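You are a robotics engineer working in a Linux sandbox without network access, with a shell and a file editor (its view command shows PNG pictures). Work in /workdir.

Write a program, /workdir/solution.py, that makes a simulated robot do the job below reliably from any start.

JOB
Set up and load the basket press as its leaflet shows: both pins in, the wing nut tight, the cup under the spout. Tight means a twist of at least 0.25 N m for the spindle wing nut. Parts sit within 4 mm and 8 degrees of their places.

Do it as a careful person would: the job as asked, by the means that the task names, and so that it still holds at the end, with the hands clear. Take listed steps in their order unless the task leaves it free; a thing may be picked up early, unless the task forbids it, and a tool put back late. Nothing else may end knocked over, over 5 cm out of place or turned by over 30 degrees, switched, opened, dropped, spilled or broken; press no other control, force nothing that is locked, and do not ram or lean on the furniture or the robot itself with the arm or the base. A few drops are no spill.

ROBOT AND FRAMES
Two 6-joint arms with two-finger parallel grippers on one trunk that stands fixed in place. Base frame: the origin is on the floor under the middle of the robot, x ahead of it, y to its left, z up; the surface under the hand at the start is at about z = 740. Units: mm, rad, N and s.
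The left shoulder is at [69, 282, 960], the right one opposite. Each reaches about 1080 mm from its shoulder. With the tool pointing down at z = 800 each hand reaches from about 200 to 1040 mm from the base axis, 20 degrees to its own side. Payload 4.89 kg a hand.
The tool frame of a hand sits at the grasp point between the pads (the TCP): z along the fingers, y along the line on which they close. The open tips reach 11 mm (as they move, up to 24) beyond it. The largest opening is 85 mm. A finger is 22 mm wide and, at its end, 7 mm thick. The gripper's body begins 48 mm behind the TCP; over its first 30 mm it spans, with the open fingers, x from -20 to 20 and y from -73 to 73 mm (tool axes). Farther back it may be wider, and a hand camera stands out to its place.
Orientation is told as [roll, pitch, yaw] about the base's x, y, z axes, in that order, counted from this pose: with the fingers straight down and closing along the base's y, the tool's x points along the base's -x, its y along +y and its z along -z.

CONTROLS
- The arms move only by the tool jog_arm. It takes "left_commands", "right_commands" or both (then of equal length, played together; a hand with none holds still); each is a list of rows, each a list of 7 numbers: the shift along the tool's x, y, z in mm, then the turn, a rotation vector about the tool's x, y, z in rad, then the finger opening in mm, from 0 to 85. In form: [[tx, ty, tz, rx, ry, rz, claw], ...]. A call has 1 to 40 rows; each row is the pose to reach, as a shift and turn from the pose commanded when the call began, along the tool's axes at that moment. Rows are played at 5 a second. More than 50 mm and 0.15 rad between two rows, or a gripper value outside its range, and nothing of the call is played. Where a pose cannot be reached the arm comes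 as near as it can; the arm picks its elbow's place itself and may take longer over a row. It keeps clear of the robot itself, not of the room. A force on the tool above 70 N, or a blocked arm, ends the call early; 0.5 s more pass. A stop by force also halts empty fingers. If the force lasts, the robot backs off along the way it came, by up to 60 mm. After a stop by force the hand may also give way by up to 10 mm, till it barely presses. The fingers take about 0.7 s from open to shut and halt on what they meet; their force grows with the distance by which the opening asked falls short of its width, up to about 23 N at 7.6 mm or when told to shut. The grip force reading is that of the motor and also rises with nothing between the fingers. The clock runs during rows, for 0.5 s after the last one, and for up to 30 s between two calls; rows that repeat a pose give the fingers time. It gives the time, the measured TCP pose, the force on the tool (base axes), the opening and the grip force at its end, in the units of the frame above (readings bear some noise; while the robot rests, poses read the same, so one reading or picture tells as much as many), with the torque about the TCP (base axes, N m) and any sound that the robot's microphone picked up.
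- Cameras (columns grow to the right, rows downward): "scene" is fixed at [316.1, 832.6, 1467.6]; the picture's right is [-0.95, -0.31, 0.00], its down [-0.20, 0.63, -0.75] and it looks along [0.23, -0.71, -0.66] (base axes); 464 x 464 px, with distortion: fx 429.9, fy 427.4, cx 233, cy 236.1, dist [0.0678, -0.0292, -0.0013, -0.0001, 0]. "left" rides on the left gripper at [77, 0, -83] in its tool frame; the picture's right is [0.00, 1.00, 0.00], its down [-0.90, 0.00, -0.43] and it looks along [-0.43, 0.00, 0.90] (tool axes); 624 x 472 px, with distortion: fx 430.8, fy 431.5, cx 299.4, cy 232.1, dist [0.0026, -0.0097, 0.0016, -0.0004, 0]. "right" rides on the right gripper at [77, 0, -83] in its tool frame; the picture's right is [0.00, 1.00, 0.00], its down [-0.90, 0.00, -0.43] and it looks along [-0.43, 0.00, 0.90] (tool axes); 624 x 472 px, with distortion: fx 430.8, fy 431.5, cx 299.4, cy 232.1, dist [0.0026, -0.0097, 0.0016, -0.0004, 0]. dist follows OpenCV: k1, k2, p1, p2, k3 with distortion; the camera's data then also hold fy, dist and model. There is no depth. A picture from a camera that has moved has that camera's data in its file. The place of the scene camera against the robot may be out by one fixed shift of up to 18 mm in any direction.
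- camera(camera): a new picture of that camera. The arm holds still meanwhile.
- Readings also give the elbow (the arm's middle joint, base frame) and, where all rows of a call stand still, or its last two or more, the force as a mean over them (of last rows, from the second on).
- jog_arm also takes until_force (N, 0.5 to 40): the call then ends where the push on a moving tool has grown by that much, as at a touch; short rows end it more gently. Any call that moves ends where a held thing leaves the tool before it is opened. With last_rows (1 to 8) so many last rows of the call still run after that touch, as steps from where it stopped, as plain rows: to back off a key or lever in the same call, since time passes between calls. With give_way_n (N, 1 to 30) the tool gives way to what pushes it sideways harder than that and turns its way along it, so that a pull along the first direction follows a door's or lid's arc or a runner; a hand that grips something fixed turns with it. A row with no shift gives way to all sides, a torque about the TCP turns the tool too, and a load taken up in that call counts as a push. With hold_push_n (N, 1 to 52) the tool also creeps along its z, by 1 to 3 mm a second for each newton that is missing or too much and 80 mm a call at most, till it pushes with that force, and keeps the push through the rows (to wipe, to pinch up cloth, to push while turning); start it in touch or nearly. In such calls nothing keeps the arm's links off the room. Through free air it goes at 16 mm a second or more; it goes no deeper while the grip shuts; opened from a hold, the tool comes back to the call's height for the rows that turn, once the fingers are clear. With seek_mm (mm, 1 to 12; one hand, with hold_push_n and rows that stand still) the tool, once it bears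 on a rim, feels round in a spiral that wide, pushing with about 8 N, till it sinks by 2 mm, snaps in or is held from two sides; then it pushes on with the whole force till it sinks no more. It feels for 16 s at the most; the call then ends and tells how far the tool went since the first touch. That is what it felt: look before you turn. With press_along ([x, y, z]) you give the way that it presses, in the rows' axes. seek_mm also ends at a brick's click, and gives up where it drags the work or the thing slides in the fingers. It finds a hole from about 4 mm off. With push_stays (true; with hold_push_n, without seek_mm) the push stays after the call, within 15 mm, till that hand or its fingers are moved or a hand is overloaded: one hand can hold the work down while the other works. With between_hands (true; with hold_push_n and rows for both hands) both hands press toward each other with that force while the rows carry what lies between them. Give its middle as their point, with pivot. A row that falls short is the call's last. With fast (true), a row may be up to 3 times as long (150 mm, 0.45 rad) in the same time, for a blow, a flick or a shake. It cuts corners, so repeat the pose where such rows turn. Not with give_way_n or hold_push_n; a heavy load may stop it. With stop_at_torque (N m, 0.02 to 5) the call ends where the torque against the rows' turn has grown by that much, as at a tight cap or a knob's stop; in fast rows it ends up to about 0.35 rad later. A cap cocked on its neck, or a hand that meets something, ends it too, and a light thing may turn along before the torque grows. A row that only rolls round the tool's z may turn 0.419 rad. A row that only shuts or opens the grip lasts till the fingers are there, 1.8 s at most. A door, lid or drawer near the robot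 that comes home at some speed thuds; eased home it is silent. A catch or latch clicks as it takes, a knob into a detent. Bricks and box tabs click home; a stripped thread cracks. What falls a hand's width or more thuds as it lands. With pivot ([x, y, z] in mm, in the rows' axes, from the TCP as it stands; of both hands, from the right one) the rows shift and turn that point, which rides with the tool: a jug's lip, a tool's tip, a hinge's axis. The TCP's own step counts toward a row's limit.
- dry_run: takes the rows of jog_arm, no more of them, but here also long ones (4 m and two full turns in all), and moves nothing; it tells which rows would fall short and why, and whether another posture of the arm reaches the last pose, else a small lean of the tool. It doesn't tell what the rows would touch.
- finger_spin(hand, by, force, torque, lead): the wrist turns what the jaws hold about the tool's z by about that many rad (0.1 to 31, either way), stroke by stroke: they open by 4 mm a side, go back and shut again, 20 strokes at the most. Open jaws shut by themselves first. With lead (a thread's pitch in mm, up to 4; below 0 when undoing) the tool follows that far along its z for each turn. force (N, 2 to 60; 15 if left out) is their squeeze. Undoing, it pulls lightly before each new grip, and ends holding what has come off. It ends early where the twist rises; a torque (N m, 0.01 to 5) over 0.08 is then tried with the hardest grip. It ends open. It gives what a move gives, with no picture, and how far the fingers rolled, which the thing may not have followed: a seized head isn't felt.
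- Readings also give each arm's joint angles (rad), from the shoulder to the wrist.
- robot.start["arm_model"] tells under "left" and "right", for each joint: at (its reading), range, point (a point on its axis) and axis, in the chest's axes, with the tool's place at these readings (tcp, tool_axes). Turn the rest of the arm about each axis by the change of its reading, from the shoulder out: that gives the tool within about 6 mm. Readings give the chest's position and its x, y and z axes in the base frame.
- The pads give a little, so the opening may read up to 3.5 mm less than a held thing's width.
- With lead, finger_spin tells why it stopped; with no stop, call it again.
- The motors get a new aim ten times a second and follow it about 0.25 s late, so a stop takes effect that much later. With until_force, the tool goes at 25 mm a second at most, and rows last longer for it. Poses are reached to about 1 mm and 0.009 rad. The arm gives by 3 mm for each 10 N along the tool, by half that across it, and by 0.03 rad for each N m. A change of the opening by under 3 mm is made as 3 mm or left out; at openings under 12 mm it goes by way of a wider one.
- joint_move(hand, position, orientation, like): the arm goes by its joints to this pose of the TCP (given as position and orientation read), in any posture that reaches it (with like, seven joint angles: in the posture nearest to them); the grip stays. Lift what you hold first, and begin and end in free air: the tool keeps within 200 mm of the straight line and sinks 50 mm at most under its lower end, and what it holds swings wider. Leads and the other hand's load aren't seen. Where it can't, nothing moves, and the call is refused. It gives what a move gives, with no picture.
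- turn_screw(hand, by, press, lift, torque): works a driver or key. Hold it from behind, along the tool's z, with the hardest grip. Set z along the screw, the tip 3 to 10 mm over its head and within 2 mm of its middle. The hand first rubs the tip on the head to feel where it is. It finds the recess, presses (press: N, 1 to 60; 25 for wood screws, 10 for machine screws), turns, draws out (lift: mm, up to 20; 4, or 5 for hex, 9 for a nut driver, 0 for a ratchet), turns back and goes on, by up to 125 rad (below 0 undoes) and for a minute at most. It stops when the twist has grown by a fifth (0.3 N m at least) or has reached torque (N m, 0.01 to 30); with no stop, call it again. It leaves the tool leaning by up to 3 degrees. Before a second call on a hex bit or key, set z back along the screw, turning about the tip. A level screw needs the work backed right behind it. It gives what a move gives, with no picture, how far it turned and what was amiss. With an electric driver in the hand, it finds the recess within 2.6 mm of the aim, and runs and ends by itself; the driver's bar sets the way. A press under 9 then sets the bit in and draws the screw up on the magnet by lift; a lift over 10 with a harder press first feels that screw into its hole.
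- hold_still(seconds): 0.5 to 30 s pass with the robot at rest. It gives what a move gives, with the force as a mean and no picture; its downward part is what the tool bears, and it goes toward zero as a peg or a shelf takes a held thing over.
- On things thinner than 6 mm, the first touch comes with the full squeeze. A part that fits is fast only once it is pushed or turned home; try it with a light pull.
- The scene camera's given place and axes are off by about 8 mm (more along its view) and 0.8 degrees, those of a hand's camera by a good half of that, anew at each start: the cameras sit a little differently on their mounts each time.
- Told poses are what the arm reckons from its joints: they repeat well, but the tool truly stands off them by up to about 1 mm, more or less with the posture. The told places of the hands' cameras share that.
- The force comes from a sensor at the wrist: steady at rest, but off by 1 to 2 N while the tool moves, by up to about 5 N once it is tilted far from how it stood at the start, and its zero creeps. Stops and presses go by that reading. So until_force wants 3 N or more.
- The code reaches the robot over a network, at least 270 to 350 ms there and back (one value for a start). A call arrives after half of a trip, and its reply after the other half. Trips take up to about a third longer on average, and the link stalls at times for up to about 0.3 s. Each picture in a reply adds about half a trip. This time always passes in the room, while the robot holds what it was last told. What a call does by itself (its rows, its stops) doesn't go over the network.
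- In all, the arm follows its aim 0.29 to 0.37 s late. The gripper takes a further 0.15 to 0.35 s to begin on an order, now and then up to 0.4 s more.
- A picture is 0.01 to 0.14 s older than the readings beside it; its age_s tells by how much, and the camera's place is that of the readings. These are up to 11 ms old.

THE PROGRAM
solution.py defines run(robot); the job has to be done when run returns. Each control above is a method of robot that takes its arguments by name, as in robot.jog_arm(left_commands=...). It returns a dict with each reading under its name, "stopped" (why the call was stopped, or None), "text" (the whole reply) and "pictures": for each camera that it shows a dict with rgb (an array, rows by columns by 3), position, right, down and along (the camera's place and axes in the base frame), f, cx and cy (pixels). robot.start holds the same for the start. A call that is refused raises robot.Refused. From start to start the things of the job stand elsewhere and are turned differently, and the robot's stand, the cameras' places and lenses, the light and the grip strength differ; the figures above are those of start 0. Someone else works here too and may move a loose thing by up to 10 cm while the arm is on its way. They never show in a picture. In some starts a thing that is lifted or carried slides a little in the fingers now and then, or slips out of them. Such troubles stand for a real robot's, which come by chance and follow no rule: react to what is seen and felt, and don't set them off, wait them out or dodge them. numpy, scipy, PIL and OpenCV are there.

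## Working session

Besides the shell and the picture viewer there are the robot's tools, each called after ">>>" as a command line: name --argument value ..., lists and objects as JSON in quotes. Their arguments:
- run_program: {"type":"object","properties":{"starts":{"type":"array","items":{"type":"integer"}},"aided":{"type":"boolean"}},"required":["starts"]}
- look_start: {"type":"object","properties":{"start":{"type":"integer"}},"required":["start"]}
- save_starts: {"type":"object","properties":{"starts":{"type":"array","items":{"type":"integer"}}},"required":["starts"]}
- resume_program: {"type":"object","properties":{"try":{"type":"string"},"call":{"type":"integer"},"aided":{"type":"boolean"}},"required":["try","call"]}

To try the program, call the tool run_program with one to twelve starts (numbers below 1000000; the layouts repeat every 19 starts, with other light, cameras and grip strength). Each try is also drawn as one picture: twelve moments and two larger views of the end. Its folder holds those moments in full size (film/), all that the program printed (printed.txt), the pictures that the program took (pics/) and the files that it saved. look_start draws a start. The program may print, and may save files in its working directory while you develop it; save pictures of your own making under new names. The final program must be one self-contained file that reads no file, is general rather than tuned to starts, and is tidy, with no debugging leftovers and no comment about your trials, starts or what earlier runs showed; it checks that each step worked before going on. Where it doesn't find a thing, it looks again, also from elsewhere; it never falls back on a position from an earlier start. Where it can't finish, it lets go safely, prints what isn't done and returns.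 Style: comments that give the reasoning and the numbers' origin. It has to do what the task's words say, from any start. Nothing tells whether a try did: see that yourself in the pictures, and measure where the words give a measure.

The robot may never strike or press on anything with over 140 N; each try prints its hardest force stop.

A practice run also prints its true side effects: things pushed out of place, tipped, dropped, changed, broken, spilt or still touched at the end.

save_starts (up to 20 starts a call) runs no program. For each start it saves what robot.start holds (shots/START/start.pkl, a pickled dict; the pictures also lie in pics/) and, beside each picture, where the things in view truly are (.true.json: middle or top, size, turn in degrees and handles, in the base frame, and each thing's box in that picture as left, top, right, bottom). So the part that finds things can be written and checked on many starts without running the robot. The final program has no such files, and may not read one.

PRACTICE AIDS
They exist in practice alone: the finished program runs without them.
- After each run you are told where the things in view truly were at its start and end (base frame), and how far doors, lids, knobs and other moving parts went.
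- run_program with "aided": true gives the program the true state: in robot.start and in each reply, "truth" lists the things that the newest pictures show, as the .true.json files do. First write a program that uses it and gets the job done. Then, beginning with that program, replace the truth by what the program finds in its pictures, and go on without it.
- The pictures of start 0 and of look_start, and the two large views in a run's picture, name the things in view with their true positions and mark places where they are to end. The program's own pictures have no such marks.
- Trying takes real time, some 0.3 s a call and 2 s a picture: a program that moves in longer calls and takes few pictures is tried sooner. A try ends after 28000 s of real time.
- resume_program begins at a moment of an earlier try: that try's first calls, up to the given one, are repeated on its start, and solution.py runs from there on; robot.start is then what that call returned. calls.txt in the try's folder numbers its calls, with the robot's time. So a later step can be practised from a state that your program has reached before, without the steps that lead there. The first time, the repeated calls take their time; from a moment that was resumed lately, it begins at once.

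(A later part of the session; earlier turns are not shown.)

>>> run_program --starts '[78,81,77,82,69,71,74,75,65,67,70]' --aided true

```text
start 78: the program ran to its end; ended at 996 s after 364 calls; force stops 0; side effects: none; picture: runs/020_start78/film.png
truly, at the start (base frame, mm): black-hooped basket half middle [709.0, -287.0, 776.0], turned 91.0 degrees; silver-hooped basket half middle [808.0, -275.0, 776.0], turned -89.0 degrees; basket pin middle [908.0, 146.0, 747.0], turned -115.0 degrees; mash bag middle [886.0, -267.0, 766.0], turned 89.0 degrees; half-moon board middle [979.0, -188.0, 747.0], turned 117.0 degrees; press block middle [730.0, 85.0, 753.0], turned -137.0 degrees; basket pin middle [798.0, 295.0, 747.0], turned 30.0 degrees; mash bag middle [965.0, -405.0, 766.0], turned 29.0 degrees; half-moon board middle [1047.0, 39.0, 747.0], turned -94.0 degrees; press block middle [780.0, 185.0, 753.0], turned -28.0 degrees; thrust plate middle [1030.0, 178.0, 751.0], turned 34.0 degrees; must cup middle [755.0, -425.0, 761.0], turned 136.0 degrees; spindle wing nut middle [597.0, 312.0, 752.0], turned 34.0 degrees; cork ring middle [530.0, 435.0, 749.0], turned 90.0 degrees; press leaflet middle [539.0, -58.0, 873.0], turned 88.0 degrees; pin block middle [685.0, 255.0, 751.0], turned 90.0 degrees
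truly, at the end (base frame, mm): black-hooped basket half middle [740.0, -61.0, 842.0], turned 91.0 degrees; silver-hooped basket half middle [792.0, -60.0, 842.0], turned -89.0 degrees; basket pin middle [764.0, 17.0, 860.0], turned -27.0 degrees; mash bag middle [741.0, -61.0, 832.0], turned 90.0 degrees; half-moon board middle [739.0, -58.0, 865.0], turned 89.0 degrees; press block middle [730.0, 85.0, 753.0], turned -137.0 degrees; basket pin middle [749.0, -225.0, 747.0], turned 23.0 degrees; mash bag middle [794.0, -61.0, 832.0], turned -92.0 degrees; half-moon board middle [1047.0, 39.0, 747.0], turned -94.0 degrees; press block middle [780.0, 185.0, 753.0], turned -28.0 degrees; thrust plate middle [1030.0, 178.0, 751.0], turned 34.0 degrees; must cup middle [755.0, -425.0, 761.0], turned 136.0 degrees; spindle wing nut middle [597.0, 312.0, 752.0], turned 34.0 degrees; finial nut middle [510.0, 530.0, 757.0], turned 90.0 degrees
black-hooped half: the fingers met something on the way to the black-hooped half
front mash bag: the mash bag cannot be set down as it is held
back board: the half-moon board does not lie in the fingers as it should
front board: no grasp was found for the half-moon board
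front board: no grasp was found for the half-moon board
front board: no grasp was found for the half-moon board
front board: no grasp was found for the half-moon board
front board: no grasp was found for the half-moon board
front board: no grasp was found for the half-moon board
front board: no grasp was found for the half-moon board
front board: no grasp was found for the half-moon board
front board: no grasp was found for the half-moon board
front board: no grasp was found for the half-moon board
front board: no grasp was found for the half-moon board
front board: no grasp was found for the half-moon board
front board: no grasp was found for the half-moon board
front board: no grasp was found for the half-moon board
Stopped: the front board did not get into its place
Not done: front board, first block, second block, thrust plate, wing nut, cup

start 81: the program ran to its end; ended at 1907 s after 797 calls; force stops 0; side effects: none; picture: runs/020_start81/film.png
truly, at the start (base frame, mm): black-hooped basket half middle [902.0, 182.0, 776.0], turned -91.0 degrees; silver-hooped basket half middle [804.0, 161.0, 776.0], turned 89.0 degrees; basket pin middle [925.0, -478.0, 747.0], turned -149.0 degrees; mash bag middle [662.0, 130.0, 766.0], turned -62.0 degrees; half-moon board middle [638.0, -33.0, 747.0], turned -17.0 degrees; press block middle [753.0, -264.0, 753.0], turned 173.0 degrees; basket pin middle [851.0, -191.0, 747.0], turned -82.0 degrees; mash bag middle [719.0, 272.0, 766.0], turned -99.0 degrees; half-moon board middle [625.0, -339.0, 747.0], turned -10.0 degrees; press block middle [641.0, -194.0, 753.0], turned 144.0 degrees; thrust plate middle [826.0, -375.0, 751.0], turned -63.0 degrees; must cup middle [642.0, 270.0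, 761.0], turned 78.0 degrees; spindle wing nut middle [814.0, -258.0, 752.0], turned -132.0 degrees; siphon leaflet middle [771.0, -660.0, 873.0], turned 90.0 degrees; pin block middle [915.0, -355.0, 751.0], turned -90.0 degrees
truly, at the end (base frame, mm): black-hooped basket half middle [861.0, -41.0, 842.0], turned -90.0 degrees; silver-hooped basket half middle [809.0, -41.0, 842.0], turned 90.0 degrees; basket pin middle [835.0, 36.0, 860.0], turned 1.0 degrees; mash bag middle [490.0, -20.0, 766.0], turned -90.0 degrees; half-moon board middle [638.0, -33.0, 747.0], turned -17.0 degrees; press block middle [753.0, -264.0, 753.0], turned 173.0 degrees; basket pin middle [835.0, -118.0, 860.0], turned -167.0 degrees; mash bag middle [860.0, -44.0, 832.0], turned -94.0 degrees; half-moon board middle [625.0, -339.0, 747.0], turned -10.0 degrees; press block middle [641.0, -194.0, 753.0], turned 144.0 degrees; thrust plate middle [826.0, -375.0, 751.0], turned -63.0 degrees; must cup middle [642.0, 270.0, 761.0], turned 78.0 degrees; spindle wing nut middle [814.0, -258.0, 752.0], turned -132.0 degrees
second pin: the pin is not where it had been
front mash bag: the front mash bag does not go into its place
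front mash bag: the front mash bag does not go into its place
front mash bag: the front mash bag does not go into its place
front mash bag: the front mash bag does not go into its place
front mash bag: the front mash bag does not go into its place
front mash bag: the front mash bag does not go into its place
front mash bag: the front mash bag does not go into its place
front mash bag: the front mash bag does not go into its place
front mash bag: the front mash bag does not go into its place
front mash bag: the front mash bag does not go into its place
front mash bag: the front mash bag does not go into its place
front mash bag: the front mash bag does not go into its place
front mash bag: the front mash bag does not go into its place
front mash bag: the front mash bag does not go into its place
Stopped: the front mash bag did not get into its place
Not done: front mash bag, back board, front board, first block, second block, thrust plate, wing nut, cup

start 77: the program ran to its end; ended at 1403 s after 514 calls; force stops 0; side effects: none; picture: runs/020_start77/film.png
truly, at the start (base frame, mm): black-hooped basket half middle [704.0, 279.0, 776.0], turned 89.0 degrees; silver-hooped basket half middle [556.0, 144.0, 776.0], turned 165.0 degrees; basket pin middle [751.0, -79.0, 747.0], turned -137.0 degrees; mash bag middle [396.0, 89.0, 766.0], turned -62.0 degrees; half-moon board middle [418.0, -214.0, 747.0], turned 25.0 degrees; press block middle [477.0, -407.0, 753.0], turned -108.0 degrees; basket pin middle [658.0, -322.0, 747.0], turned 145.0 degrees; mash bag middle [530.0, 275.0, 766.0], turned -73.0 degrees; half-moon board middle [407.0, -66.0, 747.0], turned 39.0 degrees; press block middle [404.0, -294.0, 753.0], turned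 -82.0 degrees; thrust plate middle [588.0, -310.0, 751.0], turned -2.0 degrees; must cup middle [385.0, 268.0, 761.0], turned -30.0 degrees; spindle wing nut middle [803.0, -351.0, 752.0], turned 42.0 degrees; pin block middle [715.0, -355.0, 751.0], turned -90.0 degrees
truly, at the end (base frame, mm): black-hooped basket half middle [660.0, -40.0, 842.0], turned -90.0 degrees; silver-hooped basket half middle [608.0, -40.0, 842.0], turned 90.0 degrees; basket pin middle [634.0, 37.0, 860.0], turned -36.0 degrees; mash bag middle [605.0, -40.0, 832.0], turned 89.0 degrees; half-moon board middle [660.0, -39.0, 865.0], turned -89.0 degrees; press block middle [635.0, -21.0, 885.0], turned 90.0 degrees; basket pin middle [634.0, -117.0, 860.0], turned -105.0 degrees; half-moon board middle [608.0, -39.0, 865.0], turned 91.0 degrees; press block middle [634.0, -60.0, 885.0], turned 90.0 degrees; thrust plate middle [636.0, -40.0, 909.0], turned -2.0 degrees; must cup middle [519.0, -40.0, 769.0], turned -141.0 degrees; spindle wing nut middle [635.0, -40.0, 932.0], turned -32.0 degrees; siphon leaflet middle [571.0, -660.0, 873.0], turned 90.0 degrees
black-hooped half: the black-hooped half cannot be set down as it is held
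black-hooped half: the black-hooped half slipped out of the fingers
second pin: the pin is not between the pads
cup: the cup slipped out of the fingers
cup: the cup is not between the pads
Not done: front mash bag

start 82: the program ran to its end; ended at 1299 s after 486 calls; force stops 0; side effects: none; picture: runs/020_start82/film.png
truly, at the start (base frame, mm): black-hooped basket half middle [715.0, 215.0, 776.0], turned -88.0 degrees; silver-hooped basket half middle [592.0, 245.0, 776.0], turned 116.0 degrees; basket pin middle [651.0, -207.0, 747.0], turned -31.0 degrees; mash bag middle [411.0, 145.0, 766.0], turned 15.0 degrees; half-moon board middle [374.0, -189.0, 747.0], turned 11.0 degrees; press block middle [663.0, -139.0, 753.0], turned 90.0 degrees; basket pin middle [680.0, -109.0, 747.0], turned -103.0 degrees; mash bag middle [465.0, 257.0, 766.0], turned 116.0 degrees; half-moon board middle [475.0, -310.0, 747.0], turned 101.0 degrees; press block middle [352.0, 54.0, 753.0], turned -55.0 degrees; thrust plate middle [853.0, -321.0, 751.0], turned 152.0 degrees; must cup middle [780.0, 405.0, 761.0], turned -171.0 degrees; spindle wing nut middle [553.0, -188.0, 752.0], turned -64.0 degrees; thrust collar middle [495.0, 475.0, 744.0], turned -90.0 degrees; thrust collar middle [577.0, 475.0, 744.0], turned -90.0 degrees
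truly, at the end (base frame, mm): black-hooped basket half middle [661.0, 9.0, 842.0], turned -90.0 degrees; silver-hooped basket half middle [609.0, 10.0, 842.0], turned 90.0 degrees; basket pin middle [635.0, -67.0, 860.0], turned -127.0 degrees; mash bag middle [610.0, 13.0, 832.0], turned 88.0 degrees; half-moon board middle [660.0, 12.0, 865.0], turned -88.0 degrees; press block middle [635.0, -11.0, 885.0], turned -90.0 degrees; basket pin middle [635.0, 87.0, 860.0], turned -144.0 degrees; half-moon board middle [609.0, 11.0, 865.0], turned 92.0 degrees; press block middle [635.0, 30.0, 885.0], turned -90.0 degrees; thrust plate middle [635.0, 9.0, 909.0], turned 158.0 degrees; must cup middle [518.0, 10.0, 769.0], turned 84.0 degrees; spindle wing nut middle [635.0, 10.0, 932.0], turned -170.0 degrees; siphon leaflet middle [571.0, -610.0, 873.0], turned 90.0 degrees; thrust collar middle [495.0, 475.0, 744.0], turned -90.0 degrees
second pin: the pin slipped out of the fingers
The press is set up and loaded.

start 69: the program ran to its end; ended at 1149 s after 441 calls; force stops 0; side effects: none; picture: runs/020_start69/film.png
truly, at the start (base frame, mm): black-hooped basket half middle [890.0, 473.0, 776.0], turned -177.0 degrees; silver-hooped basket half middle [753.0, 281.0, 776.0], turned -170.0 degrees; basket pin middle [659.0, -232.0, 747.0], turned 13.0 degrees; mash bag middle [492.0, 204.0, 766.0], turned -101.0 degrees; half-moon board middle [645.0, -69.0, 747.0], turned 178.0 degrees; press block middle [481.0, 60.0, 753.0], turned -28.0 degrees; basket pin middle [812.0, -23.0, 747.0], turned 109.0 degrees; mash bag middle [596.0, 280.0, 766.0], turned -60.0 degrees; half-moon board middle [484.0, -260.0, 747.0], turned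 -50.0 degrees; press block middle [527.0, -55.0, 753.0], turned -27.0 degrees; thrust plate middle [821.0, -104.0, 751.0], turned -113.0 degrees; must cup middle [649.0, 424.0, 761.0], turned 161.0 degrees; spindle wing nut middle [944.0, -166.0, 752.0], turned -114.0 degrees
truly, at the end (base frame, mm): black-hooped basket half middle [761.0, 110.0, 842.0], turned -90.0 degrees; silver-hooped basket half middle [709.0, 109.0, 842.0], turned 91.0 degrees; basket pin middle [734.0, 187.0, 860.0], turned 175.0 degrees; half-moon board middle [709.0, 109.0, 865.0], turned 87.0 degrees; press block middle [734.0, 91.0, 885.0], turned 90.0 degrees; basket pin middle [735.0, 33.0, 860.0], turned -89.0 degrees; mash bag middle [707.0, 112.0, 832.0], turned 92.0 degrees; half-moon board middle [760.0, 107.0, 865.0], turned -93.0 degrees; press block middle [734.0, 129.0, 885.0], turned -90.0 degrees; thrust plate middle [736.0, 110.0, 909.0], turned -82.0 degrees; must cup middle [618.0, 110.0, 769.0], turned -122.0 degrees; spindle wing nut middle [735.0, 110.0, 932.0], turned -174.0 degrees
second pin: the pin is not between the pads
The press is set up and loaded.

start 71: the program ran to its end; ended at 1472 s after 527 calls; force stops 0; side effects: none; picture: runs/020_start71/film.png
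truly, at the start (base frame, mm): black-hooped basket half middle [386.0, 358.0, 776.0], turned 86.0 degrees; silver-hooped basket half middle [633.0, 301.0, 776.0], turned 144.0 degrees; basket pin middle [514.0, -34.0, 747.0], turned 63.0 degrees; mash bag middle [592.0, 460.0, 766.0], turned 73.0 degrees; half-moon board middle [504.0, -141.0, 747.0], turned 82.0 degrees; press block middle [695.0, -40.0, 753.0], turned -70.0 degrees; basket pin middle [548.0, -293.0, 746.0], turned 25.0 degrees; mash bag middle [413.0, 142.0, 766.0], turned 68.0 degrees; half-moon board middle [407.0, 2.0, 747.0], turned 131.0 degrees; press block middle [667.0, -136.0, 753.0], turned 101.0 degrees; thrust plate middle [635.0, -219.0, 751.0], turned 41.0 degrees; must cup middle [695.0, 490.0, 761.0], turned 170.0 degrees; spindle wing nut middle [938.0, -222.0, 752.0], turned -150.0 degrees
truly, at the end (base frame, mm): black-hooped basket half middle [711.0, 110.0, 842.0], turned -90.0 degrees; silver-hooped basket half middle [658.0, 110.0, 842.0], turned 90.0 degrees; basket pin middle [685.0, 33.0, 860.0], turned -149.0 degrees; mash bag middle [660.0, 112.0, 832.0], turned 91.0 degrees; half-moon board middle [659.0, 111.0, 865.0], turned 86.0 degrees; press block middle [685.0, 92.0, 885.0], turned 90.0 degrees; basket pin middle [684.0, 187.0, 860.0], turned -168.0 degrees; half-moon board middle [712.0, 107.0, 865.0], turned -92.0 degrees; press block middle [685.0, 130.0, 885.0], turned 90.0 degrees; thrust plate middle [686.0, 109.0, 909.0], turned 40.0 degrees; must cup middle [568.0, 110.0, 769.0], turned -116.0 degrees; spindle wing nut middle [685.0, 110.0, 932.0], turned 148.0 degrees; siphon leaflet middle [597.0, -521.0, 873.0], turned 102.0 degrees; thrust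 collar middle [545.0, 575.0, 744.0], turned -90.0 degrees; filter plate middle [525.0, 700.0, 746.0], turned -90.0 degrees
second pin: the pin needs another grasp
second pin: the pin is not between the pads
second pin: the pin is not where it had been
back board: the half-moon board is not between the pads
cup: the cup does not lie in the fingers as it should
cup: the cup slipped out of the fingers
The press is set up and loaded.

start 74: the program ran to its end; ended at 1100 s after 429 calls; force stops 0; side effects: none; picture: runs/020_start74/film.png
truly, at the start (base frame, mm): black-hooped basket half middle [609.0, 220.0, 776.0], turned -169.0 degrees; silver-hooped basket half middle [380.0, 24.0, 776.0], turned 170.0 degrees; basket pin middle [634.0, -227.0, 747.0], turned 19.0 degrees; mash bag middle [416.0, 160.0, 766.0], turned -141.0 degrees; half-moon board middle [462.0, -122.0, 747.0], turned -119.0 degrees; press block middle [627.0, -130.0, 753.0], turned -157.0 degrees; basket pin middle [741.0, -26.0, 747.0], turned 168.0 degrees; mash bag middle [358.0, 283.0, 766.0], turned -64.0 degrees; half-moon board middle [441.0, -279.0, 747.0], turned 41.0 degrees; press block middle [813.0, -251.0, 753.0], turned -34.0 degrees; thrust plate middle [725.0, -358.0, 751.0], turned 76.0 degrees; must cup middle [557.0, 363.0, 761.0], turned -140.0 degrees; spindle wing nut middle [732.0, -85.0, 752.0], turned 59.0 degrees; pin block middle [715.0, -255.0, 751.0], turned -90.0 degrees; star nut middle [639.0, 525.0, 750.0], turned -90.0 degrees; siphon leaflet middle [571.0, -560.0, 873.0], turned 90.0 degrees
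truly, at the end (base frame, mm): black-hooped basket half middle [662.0, 60.0, 842.0], turned -90.0 degrees; silver-hooped basket half middle [609.0, 60.0, 842.0], turned 90.0 degrees; basket pin middle [635.0, -17.0, 860.0], turned -177.0 degrees; mash bag middle [611.0, 61.0, 832.0], turned 90.0 degrees; half-moon board middle [661.0, 62.0, 865.0], turned -88.0 degrees; press block middle [636.0, 80.0, 885.0], turned 90.0 degrees; basket pin middle [635.0, 137.0, 860.0], turned -39.0 degrees; half-moon board middle [609.0, 57.0, 865.0], turned 93.0 degrees; press block middle [634.0, 40.0, 885.0], turned 90.0 degrees; thrust plate middle [635.0, 60.0, 909.0], turned 75.0 degrees; must cup middle [519.0, 60.0, 769.0], turned -140.0 degrees; spindle wing nut middle [635.0, 60.0, 932.0], turned -37.0 degrees; siphon leaflet middle [571.0, -560.0, 873.0], turned 90.0 degrees; filter plate middle [475.0, 650.0, 746.0], turned -90.0 degrees; thrust collar middle [495.0, 525.0, 744.0], turned -90.0 degrees
first pin: the pin is not where it had been
The press is set up and loaded.

start 75: the program ran to its end; ended at 1295 s after 511 calls; force stops 0; side effects: none; picture: runs/020_start75/film.png
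truly, at the start (base frame, mm): black-hooped basket half middle [710.0, 190.0, 776.0], turned 90.0 degrees; silver-hooped basket half middle [589.0, 135.0, 776.0], turned -67.0 degrees; basket pin middle [685.0, -320.0, 747.0], turned -168.0 degrees; mash bag middle [413.0, 46.0, 766.0], turned 85.0 degrees; half-moon board middle [518.0, -224.0, 747.0], turned -80.0 degrees; press block middle [600.0, -234.0, 753.0], turned -23.0 degrees; basket pin middle [736.0, -82.0, 750.0], turned 131.0 degrees; mash bag middle [445.0, 201.0, 766.0], turned -37.0 degrees; half-moon board middle [486.0, -348.0, 747.0], turned -152.0 degrees; press block middle [409.0, -130.0, 753.0], turned -163.0 degrees; thrust plate middle [612.0, -387.0, 751.0], turned 77.0 degrees; must cup middle [528.0, 373.0, 761.0], turned 177.0 degrees; spindle wing nut middle [706.0, -231.0, 752.0], turned -51.0 degrees; pin block middle [715.0, -355.0, 751.0], turned -90.0 degrees; star nut middle [639.0, 425.0, 750.0], turned -90.0 degrees; thrust collar middle [577.0, 425.0, 744.0], turned -90.0 degrees
truly, at the end (base frame, mm): black-hooped basket half middle [661.0, -40.0, 842.0], turned -90.0 degrees; silver-hooped basket half middle [609.0, -39.0, 842.0], turned 90.0 degrees; basket pin middle [635.0, -117.0, 860.0], turned -154.0 degrees; mash bag middle [612.0, -43.0, 832.0], turned 94.0 degrees; half-moon board middle [660.0, -39.0, 865.0], turned -88.0 degrees; press block middle [635.0, -60.0, 885.0], turned 90.0 degrees; half-moon board middle [609.0, -41.0, 865.0], turned 92.0 degrees; press block middle [635.0, -19.0, 885.0], turned 90.0 degrees; thrust plate middle [635.0, -40.0, 909.0], turned 67.0 degrees; must cup middle [520.0, -40.0, 769.0], turned 177.0 degrees; siphon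 leaflet middle [571.0, -660.0, 873.0], turned 90.0 degrees
second pin: the pin cannot be set down as it is held
second pin: the pin could not be stood upright
second pin: the pin needs another grasp
second pin: the pin needs another grasp
wing nut: the wing nut does not lie in the fingers as it should
The press is set up and loaded.

start 65: the program ran to its end; ended at 989 s after 391 calls; force stops 0; side effects: none; picture: runs/020_start65/film.png
truly, at the start (base frame, mm): black-hooped basket half middle [718.0, 295.0, 776.0], turned -92.0 degrees; silver-hooped basket half middle [567.0, 341.0, 776.0], turned -95.0 degrees; basket pin middle [712.0, -60.0, 747.0], turned 119.0 degrees; mash bag middle [430.0, 347.0, 766.0], turned -137.0 degrees; half-moon board middle [431.0, 238.0, 747.0], turned -9.0 degrees; press block middle [454.0, 41.0, 753.0], turned -10.0 degrees; basket pin middle [759.0, -292.0, 747.0], turned 91.0 degrees; mash bag middle [392.0, 509.0, 766.0], turned -4.0 degrees; half-moon board middle [322.0, -73.0, 747.0], turned 86.0 degrees; press block middle [824.0, -301.0, 753.0], turned 169.0 degrees; thrust plate middle [380.0, 65.0, 751.0], turned -89.0 degrees; must cup middle [643.0, 480.0, 761.0], turned -109.0 degrees; spindle wing nut middle [597.0, -148.0, 752.0], turned 109.0 degrees; pin block middle [715.0, -205.0, 751.0], turned -90.0 degrees; siphon leaflet middle [571.0, -510.0, 873.0], turned 90.0 degrees
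truly, at the end (base frame, mm): black-hooped basket half middle [661.0, 110.0, 842.0], turned -90.0 degrees; silver-hooped basket half middle [609.0, 111.0, 842.0], turned 90.0 degrees; basket pin middle [635.0, 187.0, 860.0], turned -33.0 degrees; half-moon board middle [609.0, 108.0, 865.0], turned 92.0 degrees; press block middle [635.0, 90.0, 885.0], turned 90.0 degrees; basket pin middle [635.0, 33.0, 860.0], turned -127.0 degrees; mash bag middle [611.0, 109.0, 832.0], turned 90.0 degrees; half-moon board middle [661.0, 110.0, 865.0], turned -89.0 degrees; press block middle [635.0, 130.0, 885.0], turned 90.0 degrees; thrust plate middle [635.0, 110.0, 909.0], turned -89.0 degrees; must cup middle [518.0, 110.0, 769.0], turned -32.0 degrees; spindle wing nut middle [635.0, 110.0, 932.0], turned 16.0 degrees; siphon leaflet middle [571.0, -510.0, 873.0], turned 90.0 degrees; thrust collar middle [495.0, 575.0, 744.0], turned -90.0 degrees; filter plate middle [475.0, 700.0, 746.0], turned -90.0 degrees
The press is set up and loaded.

start 67: the program ran to its end; ended at 1163 s after 441 calls; force stops 0; side effects: none; picture: runs/020_start67/film.png
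truly, at the start (base frame, mm): black-hooped basket half middle [741.0, 208.0, 776.0], turned -87.0 degrees; silver-hooped basket half middle [628.0, 230.0, 776.0], turned 73.0 degrees; basket pin middle [728.0, -156.0, 747.0], turned 53.0 degrees; mash bag middle [468.0, 227.0, 766.0], turned -24.0 degrees; half-moon board middle [462.0, 68.0, 747.0], turned -86.0 degrees; press block middle [779.0, -203.0, 753.0], turned -1.0 degrees; basket pin middle [693.0, -257.0, 747.0], turned 59.0 degrees; mash bag middle [639.0, 384.0, 766.0], turned 16.0 degrees; half-moon board middle [475.0, -288.0, 747.0], turned 54.0 degrees; press block middle [637.0, -185.0, 753.0], turned -111.0 degrees; thrust plate middle [604.0, -283.0, 751.0], turned -141.0 degrees; must cup middle [869.0, 293.0, 761.0], turned -10.0 degrees; spindle wing nut middle [910.0, -322.0, 752.0], turned -10.0 degrees; siphon leaflet middle [621.0, -610.0, 873.0], turned 90.0 degrees; pin block middle [765.0, -305.0, 751.0], turned -90.0 degrees
truly, at the end (base frame, mm): black-hooped basket half middle [711.0, 10.0, 842.0], turned -90.0 degrees; silver-hooped basket half middle [658.0, 9.0, 842.0], turned 91.0 degrees; basket pin middle [685.0, -67.0, 860.0], turned -134.0 degrees; half-moon board middle [711.0, 8.0, 865.0], turned -91.0 degrees; press block middle [685.0, -10.0, 885.0], turned 90.0 degrees; basket pin middle [684.0, 87.0, 860.0], turned -51.0 degrees; mash bag middle [658.0, 11.0, 832.0], turned 93.0 degrees; half-moon board middle [660.0, 12.0, 865.0], turned 89.0 degrees; press block middle [685.0, 29.0, 885.0], turned -90.0 degrees; thrust plate middle [685.0, 10.0, 909.0], turned -140.0 degrees; must cup middle [570.0, 10.0, 769.0], turned -10.0 degrees; spindle wing nut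 middle [685.0, 10.0, 932.0], turned -134.0 degrees; siphon leaflet middle [621.0, -610.0, 873.0], turned 90.0 degrees; filter plate middle [525.0, 600.0, 746.0], turned -90.0 degrees
back mash bag: the mash bag is not between the pads
front mash bag: the mash bag slipped out of the fingers
The press is set up and loaded.

start 70: the program ran to its end; ended at 1012 s after 413 calls; force stops 0; side effects: none; picture: runs/020_start70/film.png
truly, at the start (base frame, mm): black-hooped basket half middle [751.0, 342.0, 776.0], turned -86.0 degrees; silver-hooped basket half middle [589.0, 288.0, 776.0], turned 67.0 degrees; basket pin middle [889.0, -233.0, 747.0], turned 23.0 degrees; mash bag middle [478.0, 73.0, 766.0], turned -56.0 degrees; half-moon board middle [620.0, -24.0, 747.0], turned 31.0 degrees; press block middle [482.0, -103.0, 753.0], turned -18.0 degrees; basket pin middle [831.0, -272.0, 747.0], turned -166.0 degrees; mash bag middle [428.0, 247.0, 766.0], turned -41.0 degrees; half-moon board middle [634.0, -230.0, 747.0], turned 25.0 degrees; press block middle [594.0, -136.0, 753.0], turned -93.0 degrees; thrust plate middle [860.0, -113.0, 751.0], turned 120.0 degrees; must cup middle [707.0, 517.0, 761.0], turned -85.0 degrees; spindle wing nut middle [746.0, -73.0, 752.0], turned 72.0 degrees; siphon leaflet middle [621.0, -510.0, 873.0], turned 90.0 degrees; pin block middle [765.0, -205.0, 751.0], turned -90.0 degrees
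truly, at the end (base frame, mm): black-hooped basket half middle [711.0, 110.0, 842.0], turned -91.0 degrees; silver-hooped basket half middle [659.0, 110.0, 842.0], turned 89.0 degrees; basket pin middle [685.0, 187.0, 860.0], turned -93.0 degrees; mash bag middle [659.0, 109.0, 832.0], turned 91.0 degrees; half-moon board middle [711.0, 112.0, 865.0], turned -87.0 degrees; press block middle [685.0, 90.0, 885.0], turned 90.0 degrees; basket pin middle [685.0, 33.0, 860.0], turned -150.0 degrees; half-moon board middle [659.0, 111.0, 865.0], turned 92.0 degrees; press block middle [685.0, 130.0, 885.0], turned 90.0 degrees; thrust plate middle [685.0, 110.0, 909.0], turned 121.0 degrees; must cup middle [568.0, 110.0, 769.0], turned -10.0 degrees; spindle wing nut middle [685.0, 110.0, 932.0], turned -32.0 degrees; siphon leaflet middle [621.0, -510.0, 873.0], turned 90.0 degrees; thrust collar middle [545.0, 575.0, 744.0], turned -90.0 degrees; filter plate middle [525.0, 700.0, 746.0], turned -90.0 degrees
second pin: the pin is not where it had been
The press is set up and loaded.
```

```bash
cd /workdir; cp -r src /tmp/src_020; t(){ grep -v "\] fit\|\] find" runs/020_start$1/trace.txt | cut -c1-220; }; t 81 | sed -n '/===== 4/,$p' | head -60
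```

```text
[166 461s] ===== 4 back mash bag real 645s
[166 461s] choose back mash bag: bring at [719. 271. 766.] right w46 cost 0.66 lean 24 G [ 24.5 -28.62 55.49] [-114.04 -114.04 -24.24] (1.7s)
[169 478s] see_again [719.27 272.16 766.23] ERR [0.3 0.2 0.2] TRUE [719.0, 272.0, 766.0] yaw -99.0 tilt 0 (0.0s)
[174 488s] see_hold [718.8 272.4 855.06] slide [ 0.43 -0.83 0.67] [ 0.07 -0.83 -0.06] ERR [-0.2 -0.6 0.1] TRUE [719.0, 273.0, 855.0] yaw -99.0 tilt 0 (0.1s)
[174 488s] take opening 47.1 squeeze 22.6 force [ 1.4 1.1 -1.3] (0.4s)
[176 494s] see_hold [859.88 -41.59 980.45] slide [ 0.64 -0.92 0.86] [ 0.11 -0.68 -0.07] ERR [-0.1 -0.6 0.5] TRUE [860.0, -41.0, 980.0] yaw -91.0 tilt 1 (0.1s)
[179 500s] see_hold [861.11 -40.42 909.5 ] slide [ 0.48 -0.89 0.73] [ 0.23 -0.69 -0.21] ERR [-0.9 -0.4 0.5] TRUE [862.0, -40.0, 909.0] yaw -91.0 tilt 1 (0.1s)
[181 505s] seat back mash bag True (0.0s)
[185 511s] measure back mash bag [ 0.22 -2.11 -0.13] [ 0. -0.03 0.71] err 1.8mm 0.7deg ERR [ 0.2 1.3 -0.4] TRUE [860.0, -44.0, 832.0] yaw -94.0 tilt 0 (0.2s)
[185 511s] sits back mash bag True (0.2s)
[186 512s] ===== 5 front mash bag real 683s
[186 512s] choose front mash bag: bring at [663. 130. 766.] right w46 cost 0.47 lean 12 G [24.5 27.09 54.72] [ 120.95 -120.95 12.71] (1.0s)
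[188 521s] see_again [662.69 129.46 766.24] ERR [ 0.7 -0.5 0.2] TRUE [662.0, 130.0, 766.0] yaw -62.0 tilt 0 (0.0s)
[193 531s] see_hold [662.43 129.49 855.1 ] slide [-0.37 0.01 0.16] [ 0.06 -0.52 0.1 ] ERR [ 0.4 -0.5 0.1] TRUE [662.0, 130.0, 855.0] yaw -62.0 tilt 0 (0.1s)
[193 531s] take opening 47.1 squeeze 23.1 force [ 0.7 0.9 -2.5] (0.2s)
[195 539s] see_hold [806.79 -40.23 981.88] slide [-0.18 -0.83 0.4 ] [ 0.36 -0.04 -0.46] ERR [-0.2 -0.2 0.9] TRUE [807.0, -40.0, 981.0] yaw 91.0 tilt 0 (0.1s)
[198 545s] see_hold [808.31 -40.77 909.48] slide [-0.03 -0.82 0.58] [ 0.37 0.3 -0.35] ERR [-0.7 0.2 0.5] TRUE [809.0, -41.0, 909.0] yaw 90.0 tilt 1 (0.1s)
[200 550s] jog_arm right 12 {'until_force': 5} [809.6 -67.2 914.4] F [ 0.7 0.3 -0.5] T [-0.12 0.14 0.05] op 47.1 22.6 stopped in row 11 (right hand): the force on the tool changed by as mu
[200 550s] seat front mash bag False (0.0s)
[203 554s] see_hold [808.42 -41.37 979.91] slide [ 0.06 -0.74 0.68] [ 0.31 0.42 -0.26] ERR [-0.6 -0.4 0.9] TRUE [809.0, -41.0, 979.0] yaw 91.0 tilt 1 (0.1s)
[206 559s] see_hold [807.94 -41.3 908.91] slide [ 0.05 -0.92 0.7 ] [ 0.36 0.6 -0.24] ERR [-0.1 -0.3 -0.1] TRUE [808.0, -41.0, 909.0] yaw 91.0 tilt 1 (0.1s)
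[208 564s] jog_arm right 12 {'until_force': 5} [810. -67.3 914.3] F [0.6 0.3 0. ] T [-0.13 0.13 0.04] op 47.1 22.4 stopped in row 11 (right hand): the force on the tool changed by as mu
[208 564s] seat front mash bag False (0.0s)
[211 568s] see_hold [808.48 -41.05 979.38] slide [ 0.1 -0.75 0.77] [ 0.3 0.78 -0.19] ERR [-0.5 -0.1 0.4] TRUE [809.0, -41.0, 979.0] yaw 91.0 tilt 1 (0.1s)
[214 574s] see_hold [808.57 -41.42 909.31] slide [ 0.01 -0.83 0.69] [ 0.36 0.69 -0.19] ERR [-0.4 0.6 0.3] TRUE [809.0, -42.0, 909.0] yaw 91.0 tilt 1 (0.1s)
[216 579s] jog_arm right 12 {'until_force': 5} [810.5 -67.6 914.4] F [0.9 0.8 1.8] T [-0.15 0.07 0.05] op 46.8 22.6 stopped in row 11 (right hand): the force on the tool changed by as mu
[216 579s] seat front mash bag False (0.0s)
[218 582s] PRINT front mash bag: the front mash bag does not go into its place
[220 589s] see_hold [489.18 -19.63 844.11] slide [0.21 0.17 0.73] [0.23 0.07 0.14] ERR [ 0.2 -0.6 0.1] TRUE [489.0, -19.0, 844.0] yaw -90.0 tilt 1 (0.1s)
[222 596s] jog_arm right 9 {'until_force': 4} [489.2 7.4 796.9] F [ 0.1 0.8 -1.1] T [-0.03 0.03 0.01] op 46.8 22.5 stopped in row 9 (right hand): the force on the tool changed by as muc
[222 596s] touch_down 0.43 force [ 0.1 0.8 -1.1] (0.0s)
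[224 600s] put_aside (0.2s)
[230 616s] see_again [638.18 -33.96 747.23] ERR [ 0.2 -1. 0.2] TRUE [638.0, -33.0, 747.0] yaw -17.0 tilt 0 (0.1s)
[230 616s] see_again [ 813.54 -259.22 751.63] ERR [-0.5 -1.2 -0.4] TRUE [814.0, -258.0, 752.0] yaw -132.0 tilt 0 (0.1s)
[230 616s] see_again [ 640.57 -194.2 752.93] ERR [-0.4 -0.2 -0.1] TRUE [641.0, -194.0, 753.0] yaw 144.0 tilt 0 (0.1s)
[230 616s] see_again [ 752.15 -264.13 752.93] ERR [-0.9 -0.1 -0.1] TRUE [753.0, -264.0, 753.0] yaw 173.0 tilt 0 (0.1s)
[230 616s] review [807.6 -40.86 838.38] (0.6s)
[230 616s] choose front mash bag: bring at [490. -20. 766.] right w46 cost 0.47 lean 12 G [24.5 27.09 54.72] [ 120.95 -120.95 12.71] (1.0s)
[232 621s] see_again [490. -19.81 766.23] ERR [-0. -0.8 0.2] TRUE [490.0, -19.0, 766.0] yaw -90.0 tilt 0 (0.0s)
[237 631s] see_hold [489.9 -18.86 855.62] slide [-0.18 0.13 0.5 ] [ 0.21 -0.71 -0.31] ERR [-0.1 0.1 -0.4] TRUE [490.0, -19.0, 856.0] yaw -90.0 tilt 0 (0.1s)
[237 631s] take opening 47.1 squeeze 22.9 force [ 0.2 0.1 -2.1] (0.2s)
[239 638s] see_hold [807.38 -39.67 980.9 ] slide [-0.26 -0.47 0.54] [ 0.27 -0.15 -0.38] ERR [-0.6 -0.7 -0.1] TRUE [808.0, -39.0, 981.0] yaw 91.0 tilt 1 (0.1s)
[242 644s] see_hold [808.39 -41.6 909.98] slide [-0.17 -0.69 0.67] [ 0.3 0.2 -0.31] ERR [-0.6 0.4 -0. ] TRUE [809.0, -42.0, 910.0] yaw 90.0 tilt 0 (0.1s)
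[244 649s] jog_arm right 12 {'until_force': 5} [810.1 -67.2 914. ] F [ 0.3 0.9 -0.2] T [-0.2 0.08 0.04] op 46.8 22.1 stopped in row 11 (right hand): the force on the tool changed by as mu
[244 649s] seat front mash bag False (0.0s)
[247 653s] see_hold [808.33 -41.75 979.74] slide [-0.46 -0.88 0.49] [ 0.22 0.46 -0.13] ERR [-0.7 -0.8 -0.3] TRUE [809.0, -41.0, 980.0] yaw 90.0 tilt 1 (0.1s)
[250 659s] see_hold [808.56 -41.1 909.65] slide [-0.43 -0.89 0.53] [ 0.24 0.56 -0.11] ERR [-0.4 -0.1 0.6] TRUE [809.0, -41.0, 909.0] yaw 91.0 tilt 1 (0.1s)
[252 664s] jog_arm right 12 {'until_force': 5} [810.1 -67.4 914.2] F [0.8 0.2 0. ] T [-0.1 0.16 0.06] op 46.8 22.8 stopped in row 11 (right hand): the force on the tool changed by as mu
[252 664s] seat front mash bag False (0.0s)
[255 667s] see_hold [808.28 -40.72 979.74] slide [-0.3 -0.73 0.68] [ 0.19 0.81 -0.08] ERR [0.3 0.3 0.7] TRUE [808.0, -41.0, 979.0] yaw 91.0 tilt 1 (0.1s)
[258 673s] see_hold [808.99 -40.95 909.23] slide [-0.26 -0.76 0.73] [ 0.24 0.87 -0.16] ERR [-0. 0. 0.2] TRUE [809.0, -41.0, 909.0] yaw 91.0 tilt 1 (0.1s)
[260 678s] jog_arm right 12 {'until_force': 5} [810.1 -67.3 913.8] F [ 0.3 0.1 -0.2] T [-0.11 0.1 0.03] op 46.8 22.6 stopped in row 11 (right hand): the force on the tool changed by as mu
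[260 678s] seat front mash bag False (0.0s)
[262 681s] PRINT front mash bag: the front mash bag does not go into its place
[264 688s] see_hold [489.25 -18.05 842.84] slide [ 0.72 -0.12 1.15] [-0.37 -4. 0.97] ERR [ 0.3 -0. -2.2] TRUE [489.0, -18.0, 845.0] yaw -90.0 tilt 1 (0.1s)
[266 695s] jog_arm right 8 {'until_force': 4} [488.8 8.7 798. ] F [ 0.2 0. -1.1] T [0.1 0.05 0. ] op 46.8 22.3 stopped in row 8 (right hand): the force on the tool changed by as muc
[266 695s] touch_down 1.28 force [ 0.2 0. -1.1] (0.0s)
[268 698s] put_aside (0.2s)
[274 714s] see_again [638.58 -34. 747.23] ERR [ 0.6 -1. 0.2] TRUE [638.0, -33.0, 747.0] yaw -17.0 tilt 0 (0.1s)
[274 714s] see_again [ 813.43 -259.16 751.63] ERR [-0.6 -1.2 -0.4] TRUE [814.0, -258.0, 752.0] yaw -132.0 tilt 0 (0.1s)
```

```bash
cd /workdir; t(){ grep -v "\] fit\|\] find" runs/020_start$1/trace.txt | cut -c1-220; }; t 77 | sed -n '/===== 4/,/===== 6/p'; echo; t 78 | sed -n '/===== 5/,$p' | head -70
```

```text
[225 663s] ===== 4 back mash bag real 866s
[225 663s] choose back mash bag: bring at [530. 274. 766.] left w46 cost 0.47 lean 12 G [24.5 27.09 54.72] [ 120.95 -120.95 12.71] (1.9s)
[227 670s] see_again [530. 274.5 766.24] ERR [ 0. -0.5 0.2] TRUE [530.0, 275.0, 766.0] yaw -73.0 tilt 0 (0.0s)
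[232 680s] see_hold [529.55 274.18 855.74] slide [ 0.25 0.57 -0.17] [ 0.22 -0.39 0.14] ERR [-0.5 -0.8 -0.3] TRUE [530.0, 275.0, 856.0] yaw -72.0 tilt 0 (0.1s)
[232 680s] take opening 46.8 squeeze 21.6 force [ 0.9 0.2 -2.8] (0.2s)
[234 686s] see_hold [660.18 -41.49 979.73] slide [0.54 0.66 0.11] [ 0.19 -0.13 0.22] ERR [-0.8 -0.5 -0.3] TRUE [661.0, -41.0, 980.0] yaw -90.0 tilt 1 (0.1s)
[237 692s] see_hold [660.6 -40.3 909.67] slide [0.45 0.61 0.03] [ 0.19 -0.15 0.33] ERR [-0.4 -1.3 0.7] TRUE [661.0, -39.0, 909.0] yaw -90.0 tilt 0 (0.1s)
[239 697s] seat back mash bag True (0.0s)
[243 703s] measure back mash bag [-1.52 0.61 -0.06] [-0.01 -0.1 -0.4 ] err 1.6mm 0.4deg ERR [ 0.4 -0.9 -0.3] TRUE [658.0, -39.0, 832.0] yaw -89.0 tilt 0 (0.2s)
[243 703s] sits back mash bag True (0.2s)
[244 705s] ===== 5 front mash bag real 899s
[244 705s] choose front mash bag: bring at [396. 88. 766.] right w46 cost 0.47 lean 12 G [24.5 27.09 54.72] [ 120.95 -120.95 12.71] (1.0s)
[247 719s] see_again [395.68 88.73 766.24] ERR [-0.3 -0.3 0.2] TRUE [396.0, 89.0, 766.0] yaw -62.0 tilt 0 (0.0s)
[252 730s] see_hold [395.57 88.49 855.39] slide [ 0.33 -0.04 0.53] [ 0.02 -0.12 0.07] ERR [-0.4 -0.5 -0.6] TRUE [396.0, 89.0, 856.0] yaw -62.0 tilt 0 (0.1s)
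[252 730s] take opening 46.8 squeeze 21.7 force [-0.1 0.4 -2. ] (0.3s)
[254 738s] see_hold [607.92 -40.22 981.29] slide [-0.08 0.14 0.15] [-0.49 -0.59 1.42] ERR [-0.1 0.8 1.3] TRUE [608.0, -41.0, 980.0] yaw 88.0 tilt 2 (0.1s)
[257 744s] see_hold [606.9 -39.96 910.23] slide [-0.09 0.07 0.09] [-0.51 -0.88 1.74] ERR [-0.1 1. 1.2] TRUE [607.0, -41.0, 909.0] yaw 89.0 tilt 1 (0.1s)
[259 749s] seat front mash bag True (0.0s)
[263 755s] measure front mash bag [4.2 0.27 0.16] [ 0. 0.04 -0.83] err 4.2mm 0.8deg ERR [ 0. -0.3 -0.1] TRUE [605.0, -40.0, 832.0] yaw 89.0 tilt 0 (0.2s)
[267 766s] measure front mash bag [ 4.27 -0.19 0.79] [-0.06 0.03 -0.75] err 4.4mm 0.7deg ERR [-0. 0.1 0.5] TRUE [605.0, -40.0, 832.0] yaw 89.0 tilt 0 (0.4s)
[267 766s] sits front mash bag False (0.9s)
[268 768s] ===== 6 back board real 946s

[203 571s] ===== 5 front mash bag real 775s
[203 571s] choose front mash bag: bring at [ 964. -405. 766.] right w46 cost 0.40 lean 0 G [24.5 26. 52.91] [127.28 127.28 0. ] (0.3s)
[205 576s] see_again [ 963.61 -406.1 765.89] ERR [-1.4 -1.1 -0.1] TRUE [965.0, -405.0, 766.0] yaw 29.0 tilt 0 (0.0s)
[210 586s] see_hold [ 962.88 -405.14 855.9 ] slide [-0.09 0.59 0.16] [-0.29 -0.2 -0.25] ERR [-1.1 -1.1 -0.1] TRUE [964.0, -404.0, 856.0] yaw 29.0 tilt 0 (0.1s)
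[210 586s] take opening 45.6 squeeze 30.0 force [ 0.4 0.4 -2.1] (0.2s)
[212 591s] see_hold [790.43 -61.74 981.46] slide [1. 0.37 0.04] [-0.28 -4.67 2.54] ERR [1.4 2.3 3.5] TRUE [789.0, -64.0, 978.0] yaw -100.0 tilt 2 (0.1s)
[213 593s] PRINT front mash bag: the mash bag cannot be set down as it is held
[215 597s] see_hold [ 729.59 -260.47 845.97] slide [1.07 0.02 0.12] [-0.38 -4.55 2.99] ERR [0.6 1.5 4. ] TRUE [729.0, -262.0, 842.0] yaw -96.0 tilt 6 (0.1s)
[217 603s] jog_arm right 8 {'until_force': 4} [ 728.5 -233.5 801.9] F [ 0.2 0.5 -1.6] T [-0.07 0.02 0.01] op 43.2 30.3 stopped in row 4 (right hand): the force on the tool changed by as muc
[217 603s] touch_down 8.34 force [ 0.2 0.5 -1.6] (0.0s)
[219 606s] put_aside (0.2s)
[219 606s] choose front mash bag: bring at [ 730. -260. 766.] right w46 cost 0.47 lean 12 G [ 24.5 -27.09 54.72] [-120.95 -120.95 -12.71] (0.7s)
[221 609s] see_again [ 727.66 -259.56 765.88] ERR [-1.3 -0.6 -0.1] TRUE [729.0, -259.0, 766.0] yaw -96.0 tilt 0 (0.0s)
[226 619s] see_hold [ 726.45 -259.32 854.9 ] slide [-0.29 -0.85 0.82] [ 0.23 -0.47 -0.08] ERR [-0.6 -0.3 -1.1] TRUE [727.0, -259.0, 856.0] yaw -96.0 tilt 0 (0.1s)
[226 619s] take opening 47.3 squeeze 30.4 force [ 0.2 0.5 -2.5] (0.2s)
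[228 624s] see_hold [791.71 -60.76 979.72] slide [-0.02 -1.39 1.08] [ 0.37 -0.21 -0.09] ERR [-1.3 -0.8 -0.3] TRUE [793.0, -60.0, 980.0] yaw -91.0 tilt 0 (0.1s)
[231 629s] see_hold [791.65 -60.84 909.13] slide [ 0.11 -1.46 1.17] [ 0.3 -0.26 0.13] ERR [-0.3 0.2 -0.9] TRUE [792.0, -61.0, 910.0] yaw -91.0 tilt 0 (0.1s)
[233 635s] seat front mash bag True (0.0s)
[237 640s] measure front mash bag [ 3.58 -0.49 0.19] [-0. 0.04 -1.63] err 3.8mm 1.6deg ERR [-0.7 -0.8 -0.4] TRUE [794.0, -61.0, 832.0] yaw -92.0 tilt 0 (0.2s)
[237 640s] sits front mash bag True (0.2s)
[238 642s] ===== 6 back board real 833s
[238 642s] choose back board: move_over at [ 978. -189. 747.] right w50 cost 0.81 lean 24 G [ 26.35 -16.36 26.85] [ -94.65 -128.35 -20.12] (0.6s)
[240 651s] see_again [ 978.67 -189.08 746.88] ERR [-0.3 -1.1 -0.1] TRUE [979.0, -188.0, 747.0] yaw 117.0 tilt 0 (0.0s)
[245 661s] PRINT back board: the half-moon board does not lie in the fingers as it should
[249 676s] jog_arm right 8 {'until_force': 4} [ 730.9 -274.7 768.6] F [-0.2 0.7 -0.6] T [-0.12 -0.1 -0.03] op 49.6 30.5 stopped in row 8 (right hand): the force on the tool changed by as muc
[249 676s] touch_down 0.29 force [-0.2 0.7 -0.6] (0.0s)
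[251 680s] put_aside (0.2s)
[251 680s] choose back board: bring at [ 730. -260. 747.] right w48 cost 0.47 lean 12 G [ 25. -27.65 25.38] [-120.95 -120.95 -12.71] (0.6s)
[253 682s] see_again [ 726.28 -262.04 746.88] ERR [-0.7 -1. -0.1] TRUE [727.0, -261.0, 747.0] yaw -74.0 tilt 0 (0.0s)
[258 692s] see_hold [ 725.38 -261.41 836.31] slide [ 0.9 -0.54 0.72] [-0.32 -0.97 -0.2 ] ERR [-0.6 -0.4 -0.7] TRUE [726.0, -261.0, 837.0] yaw -74.0 tilt 0 (0.1s)
[258 692s] take opening 47.6 squeeze 30.6 force [ 0.1 0.7 -1.5] (0.2s)
[260 699s] see_hold [735.68 -59.28 959.6 ] slide [0.37 1.71 0.12] [-0.73 -2.19 -0.95] ERR [-0.3 -1.3 -1.4] TRUE [736.0, -58.0, 961.0] yaw 90.0 tilt 1 (0.1s)
[263 705s] see_hold [738.15 -60.38 891.57] slide [0.64 1.83 0.35] [-0.95 -2.13 -1.05] ERR [-0.8 -1.4 -1.4] TRUE [739.0, -59.0, 893.0] yaw 89.0 tilt 3 (0.1s)
[265 709s] seat back board True (0.0s)
[269 714s] measure back board [ 0.22 -1.44 0.48] [-0.05 0.03 -0.89] err 1.9mm 0.9deg ERR [-0.3 -0.7 -0.2] TRUE [739.0, -58.0, 865.0] yaw 89.0 tilt 0 (0.2s)
[269 714s] sits back board True (0.2s)
[270 716s] ===== 7 front board real 893s
[270 716s] PRINT front board: no grasp was found for the half-moon board
[279 755s] see_again [1046.4 38.64 746.88] ERR [-0.6 -0.4 -0.1] TRUE [1047.0, 39.0, 747.0] yaw -94.0 tilt 0 (0.1s)
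[279 755s] see_again [1029.85 177.85 750.9 ] ERR [-0.2 -0.2 -0.1] TRUE [1030.0, 178.0, 751.0] yaw 34.0 tilt 0 (0.1s)
[279 755s] review [1045.43 37.86 746.88] (0.6s)
[279 755s] PRINT front board: no grasp was found for the half-moon board
[286 774s] see_again [1046.46 38.57 746.88] ERR [-0.5 -0.4 -0.1] TRUE [1047.0, 39.0, 747.0] yaw -94.0 tilt 0 (0.1s)
[286 774s] see_again [1029.92 177.84 750.89] ERR [-0.1 -0.2 -0.1] TRUE [1030.0, 178.0, 751.0] yaw 34.0 tilt 0 (0.1s)
[286 774s] review [1046.4 38.64 746.88] (0.4s)
[286 774s] PRINT front board: no grasp was found for the half-moon board
[293 793s] see_again [1046.4 38.49 746.88] ERR [-0.6 -0.5 -0.1] TRUE [1047.0, 39.0, 747.0] yaw -94.0 tilt 0 (0.1s)
[293 793s] see_again [1029.84 177.78 750.9 ] ERR [-0.2 -0.2 -0.1] TRUE [1030.0, 178.0, 751.0] yaw 34.0 tilt 0 (0.1s)
[293 793s] review [1046.46 38.57 746.88] (0.4s)
[293 793s] PRINT front board: no grasp was found for the half-moon board
[300 813s] see_again [1046.4 38.47 746.88] ERR [-0.6 -0.5 -0.1] TRUE [1047.0, 39.0, 747.0] yaw -94.0 tilt 0 (0.1s)
[300 813s] see_again [1029.84 177.75 750.9 ] ERR [-0.2 -0.3 -0.1] TRUE [1030.0, 178.0, 751.0] yaw 34.0 tilt 0 (0.1s)
[300 813s] review [1046.4 38.49 746.88] (0.4s)
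[300 813s] PRINT front board: no grasp was found for the half-moon board
[307 832s] see_again [1046.68 38.52 746.88] ERR [-0.3 -0.5 -0.1] TRUE [1047.0, 39.0, 747.0] yaw -94.0 tilt 0 (0.1s)
[307 832s] see_again [1030.09 177.69 750.9 ] ERR [ 0.1 -0.3 -0.1] TRUE [1030.0, 178.0, 751.0] yaw 34.0 tilt 0 (0.1s)
[307 832s] review [1046.4 38.47 746.88] (0.4s)
[307 832s] PRINT front board: no grasp was found for the half-moon board
[314 851s] see_again [1046.36 38.45 746.88] ERR [-0.6 -0.6 -0.1] TRUE [1047.0, 39.0, 747.0] yaw -94.0 tilt 0 (0.1s)
[314 851s] see_again [1029.81 177.64 750.9 ] ERR [-0.2 -0.4 -0.1] TRUE [1030.0, 178.0, 751.0] yaw 34.0 tilt 0 (0.1s)
[314 851s] review [1046.68 38.52 746.88] (0.4s)
[314 851s] PRINT front board: no grasp was found for the half-moon board
[321 870s] see_again [1046.32 38.46 746.88] ERR [-0.7 -0.5 -0.1] TRUE [1047.0, 39.0, 747.0] yaw -94.0 tilt 0 (0.1s)
[321 870s] see_again [1029.76 177.69 750.9 ] ERR [-0.2 -0.3 -0.1] TRUE [1030.0, 178.0, 751.0] yaw 34.0 tilt 0 (0.1s)
[321 870s] review [1046.36 38.45 746.88] (0.4s)
[321 870s] PRINT front board: no grasp was found for the half-moon board
[328 890s] see_again [1046.53 38.49 746.88] ERR [-0.5 -0.5 -0.1] TRUE [1047.0, 39.0, 747.0] yaw -94.0 tilt 0 (0.1s)
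[328 890s] see_again [1029.95 177.77 750.9 ] ERR [-0. -0.2 -0.1] TRUE [1030.0, 178.0, 751.0] yaw 34.0 tilt 0 (0.1s)
[328 890s] review [1046.32 38.46 746.88] (0.4s)
[328 890s] PRINT front board: no grasp was found for the half-moon board
```

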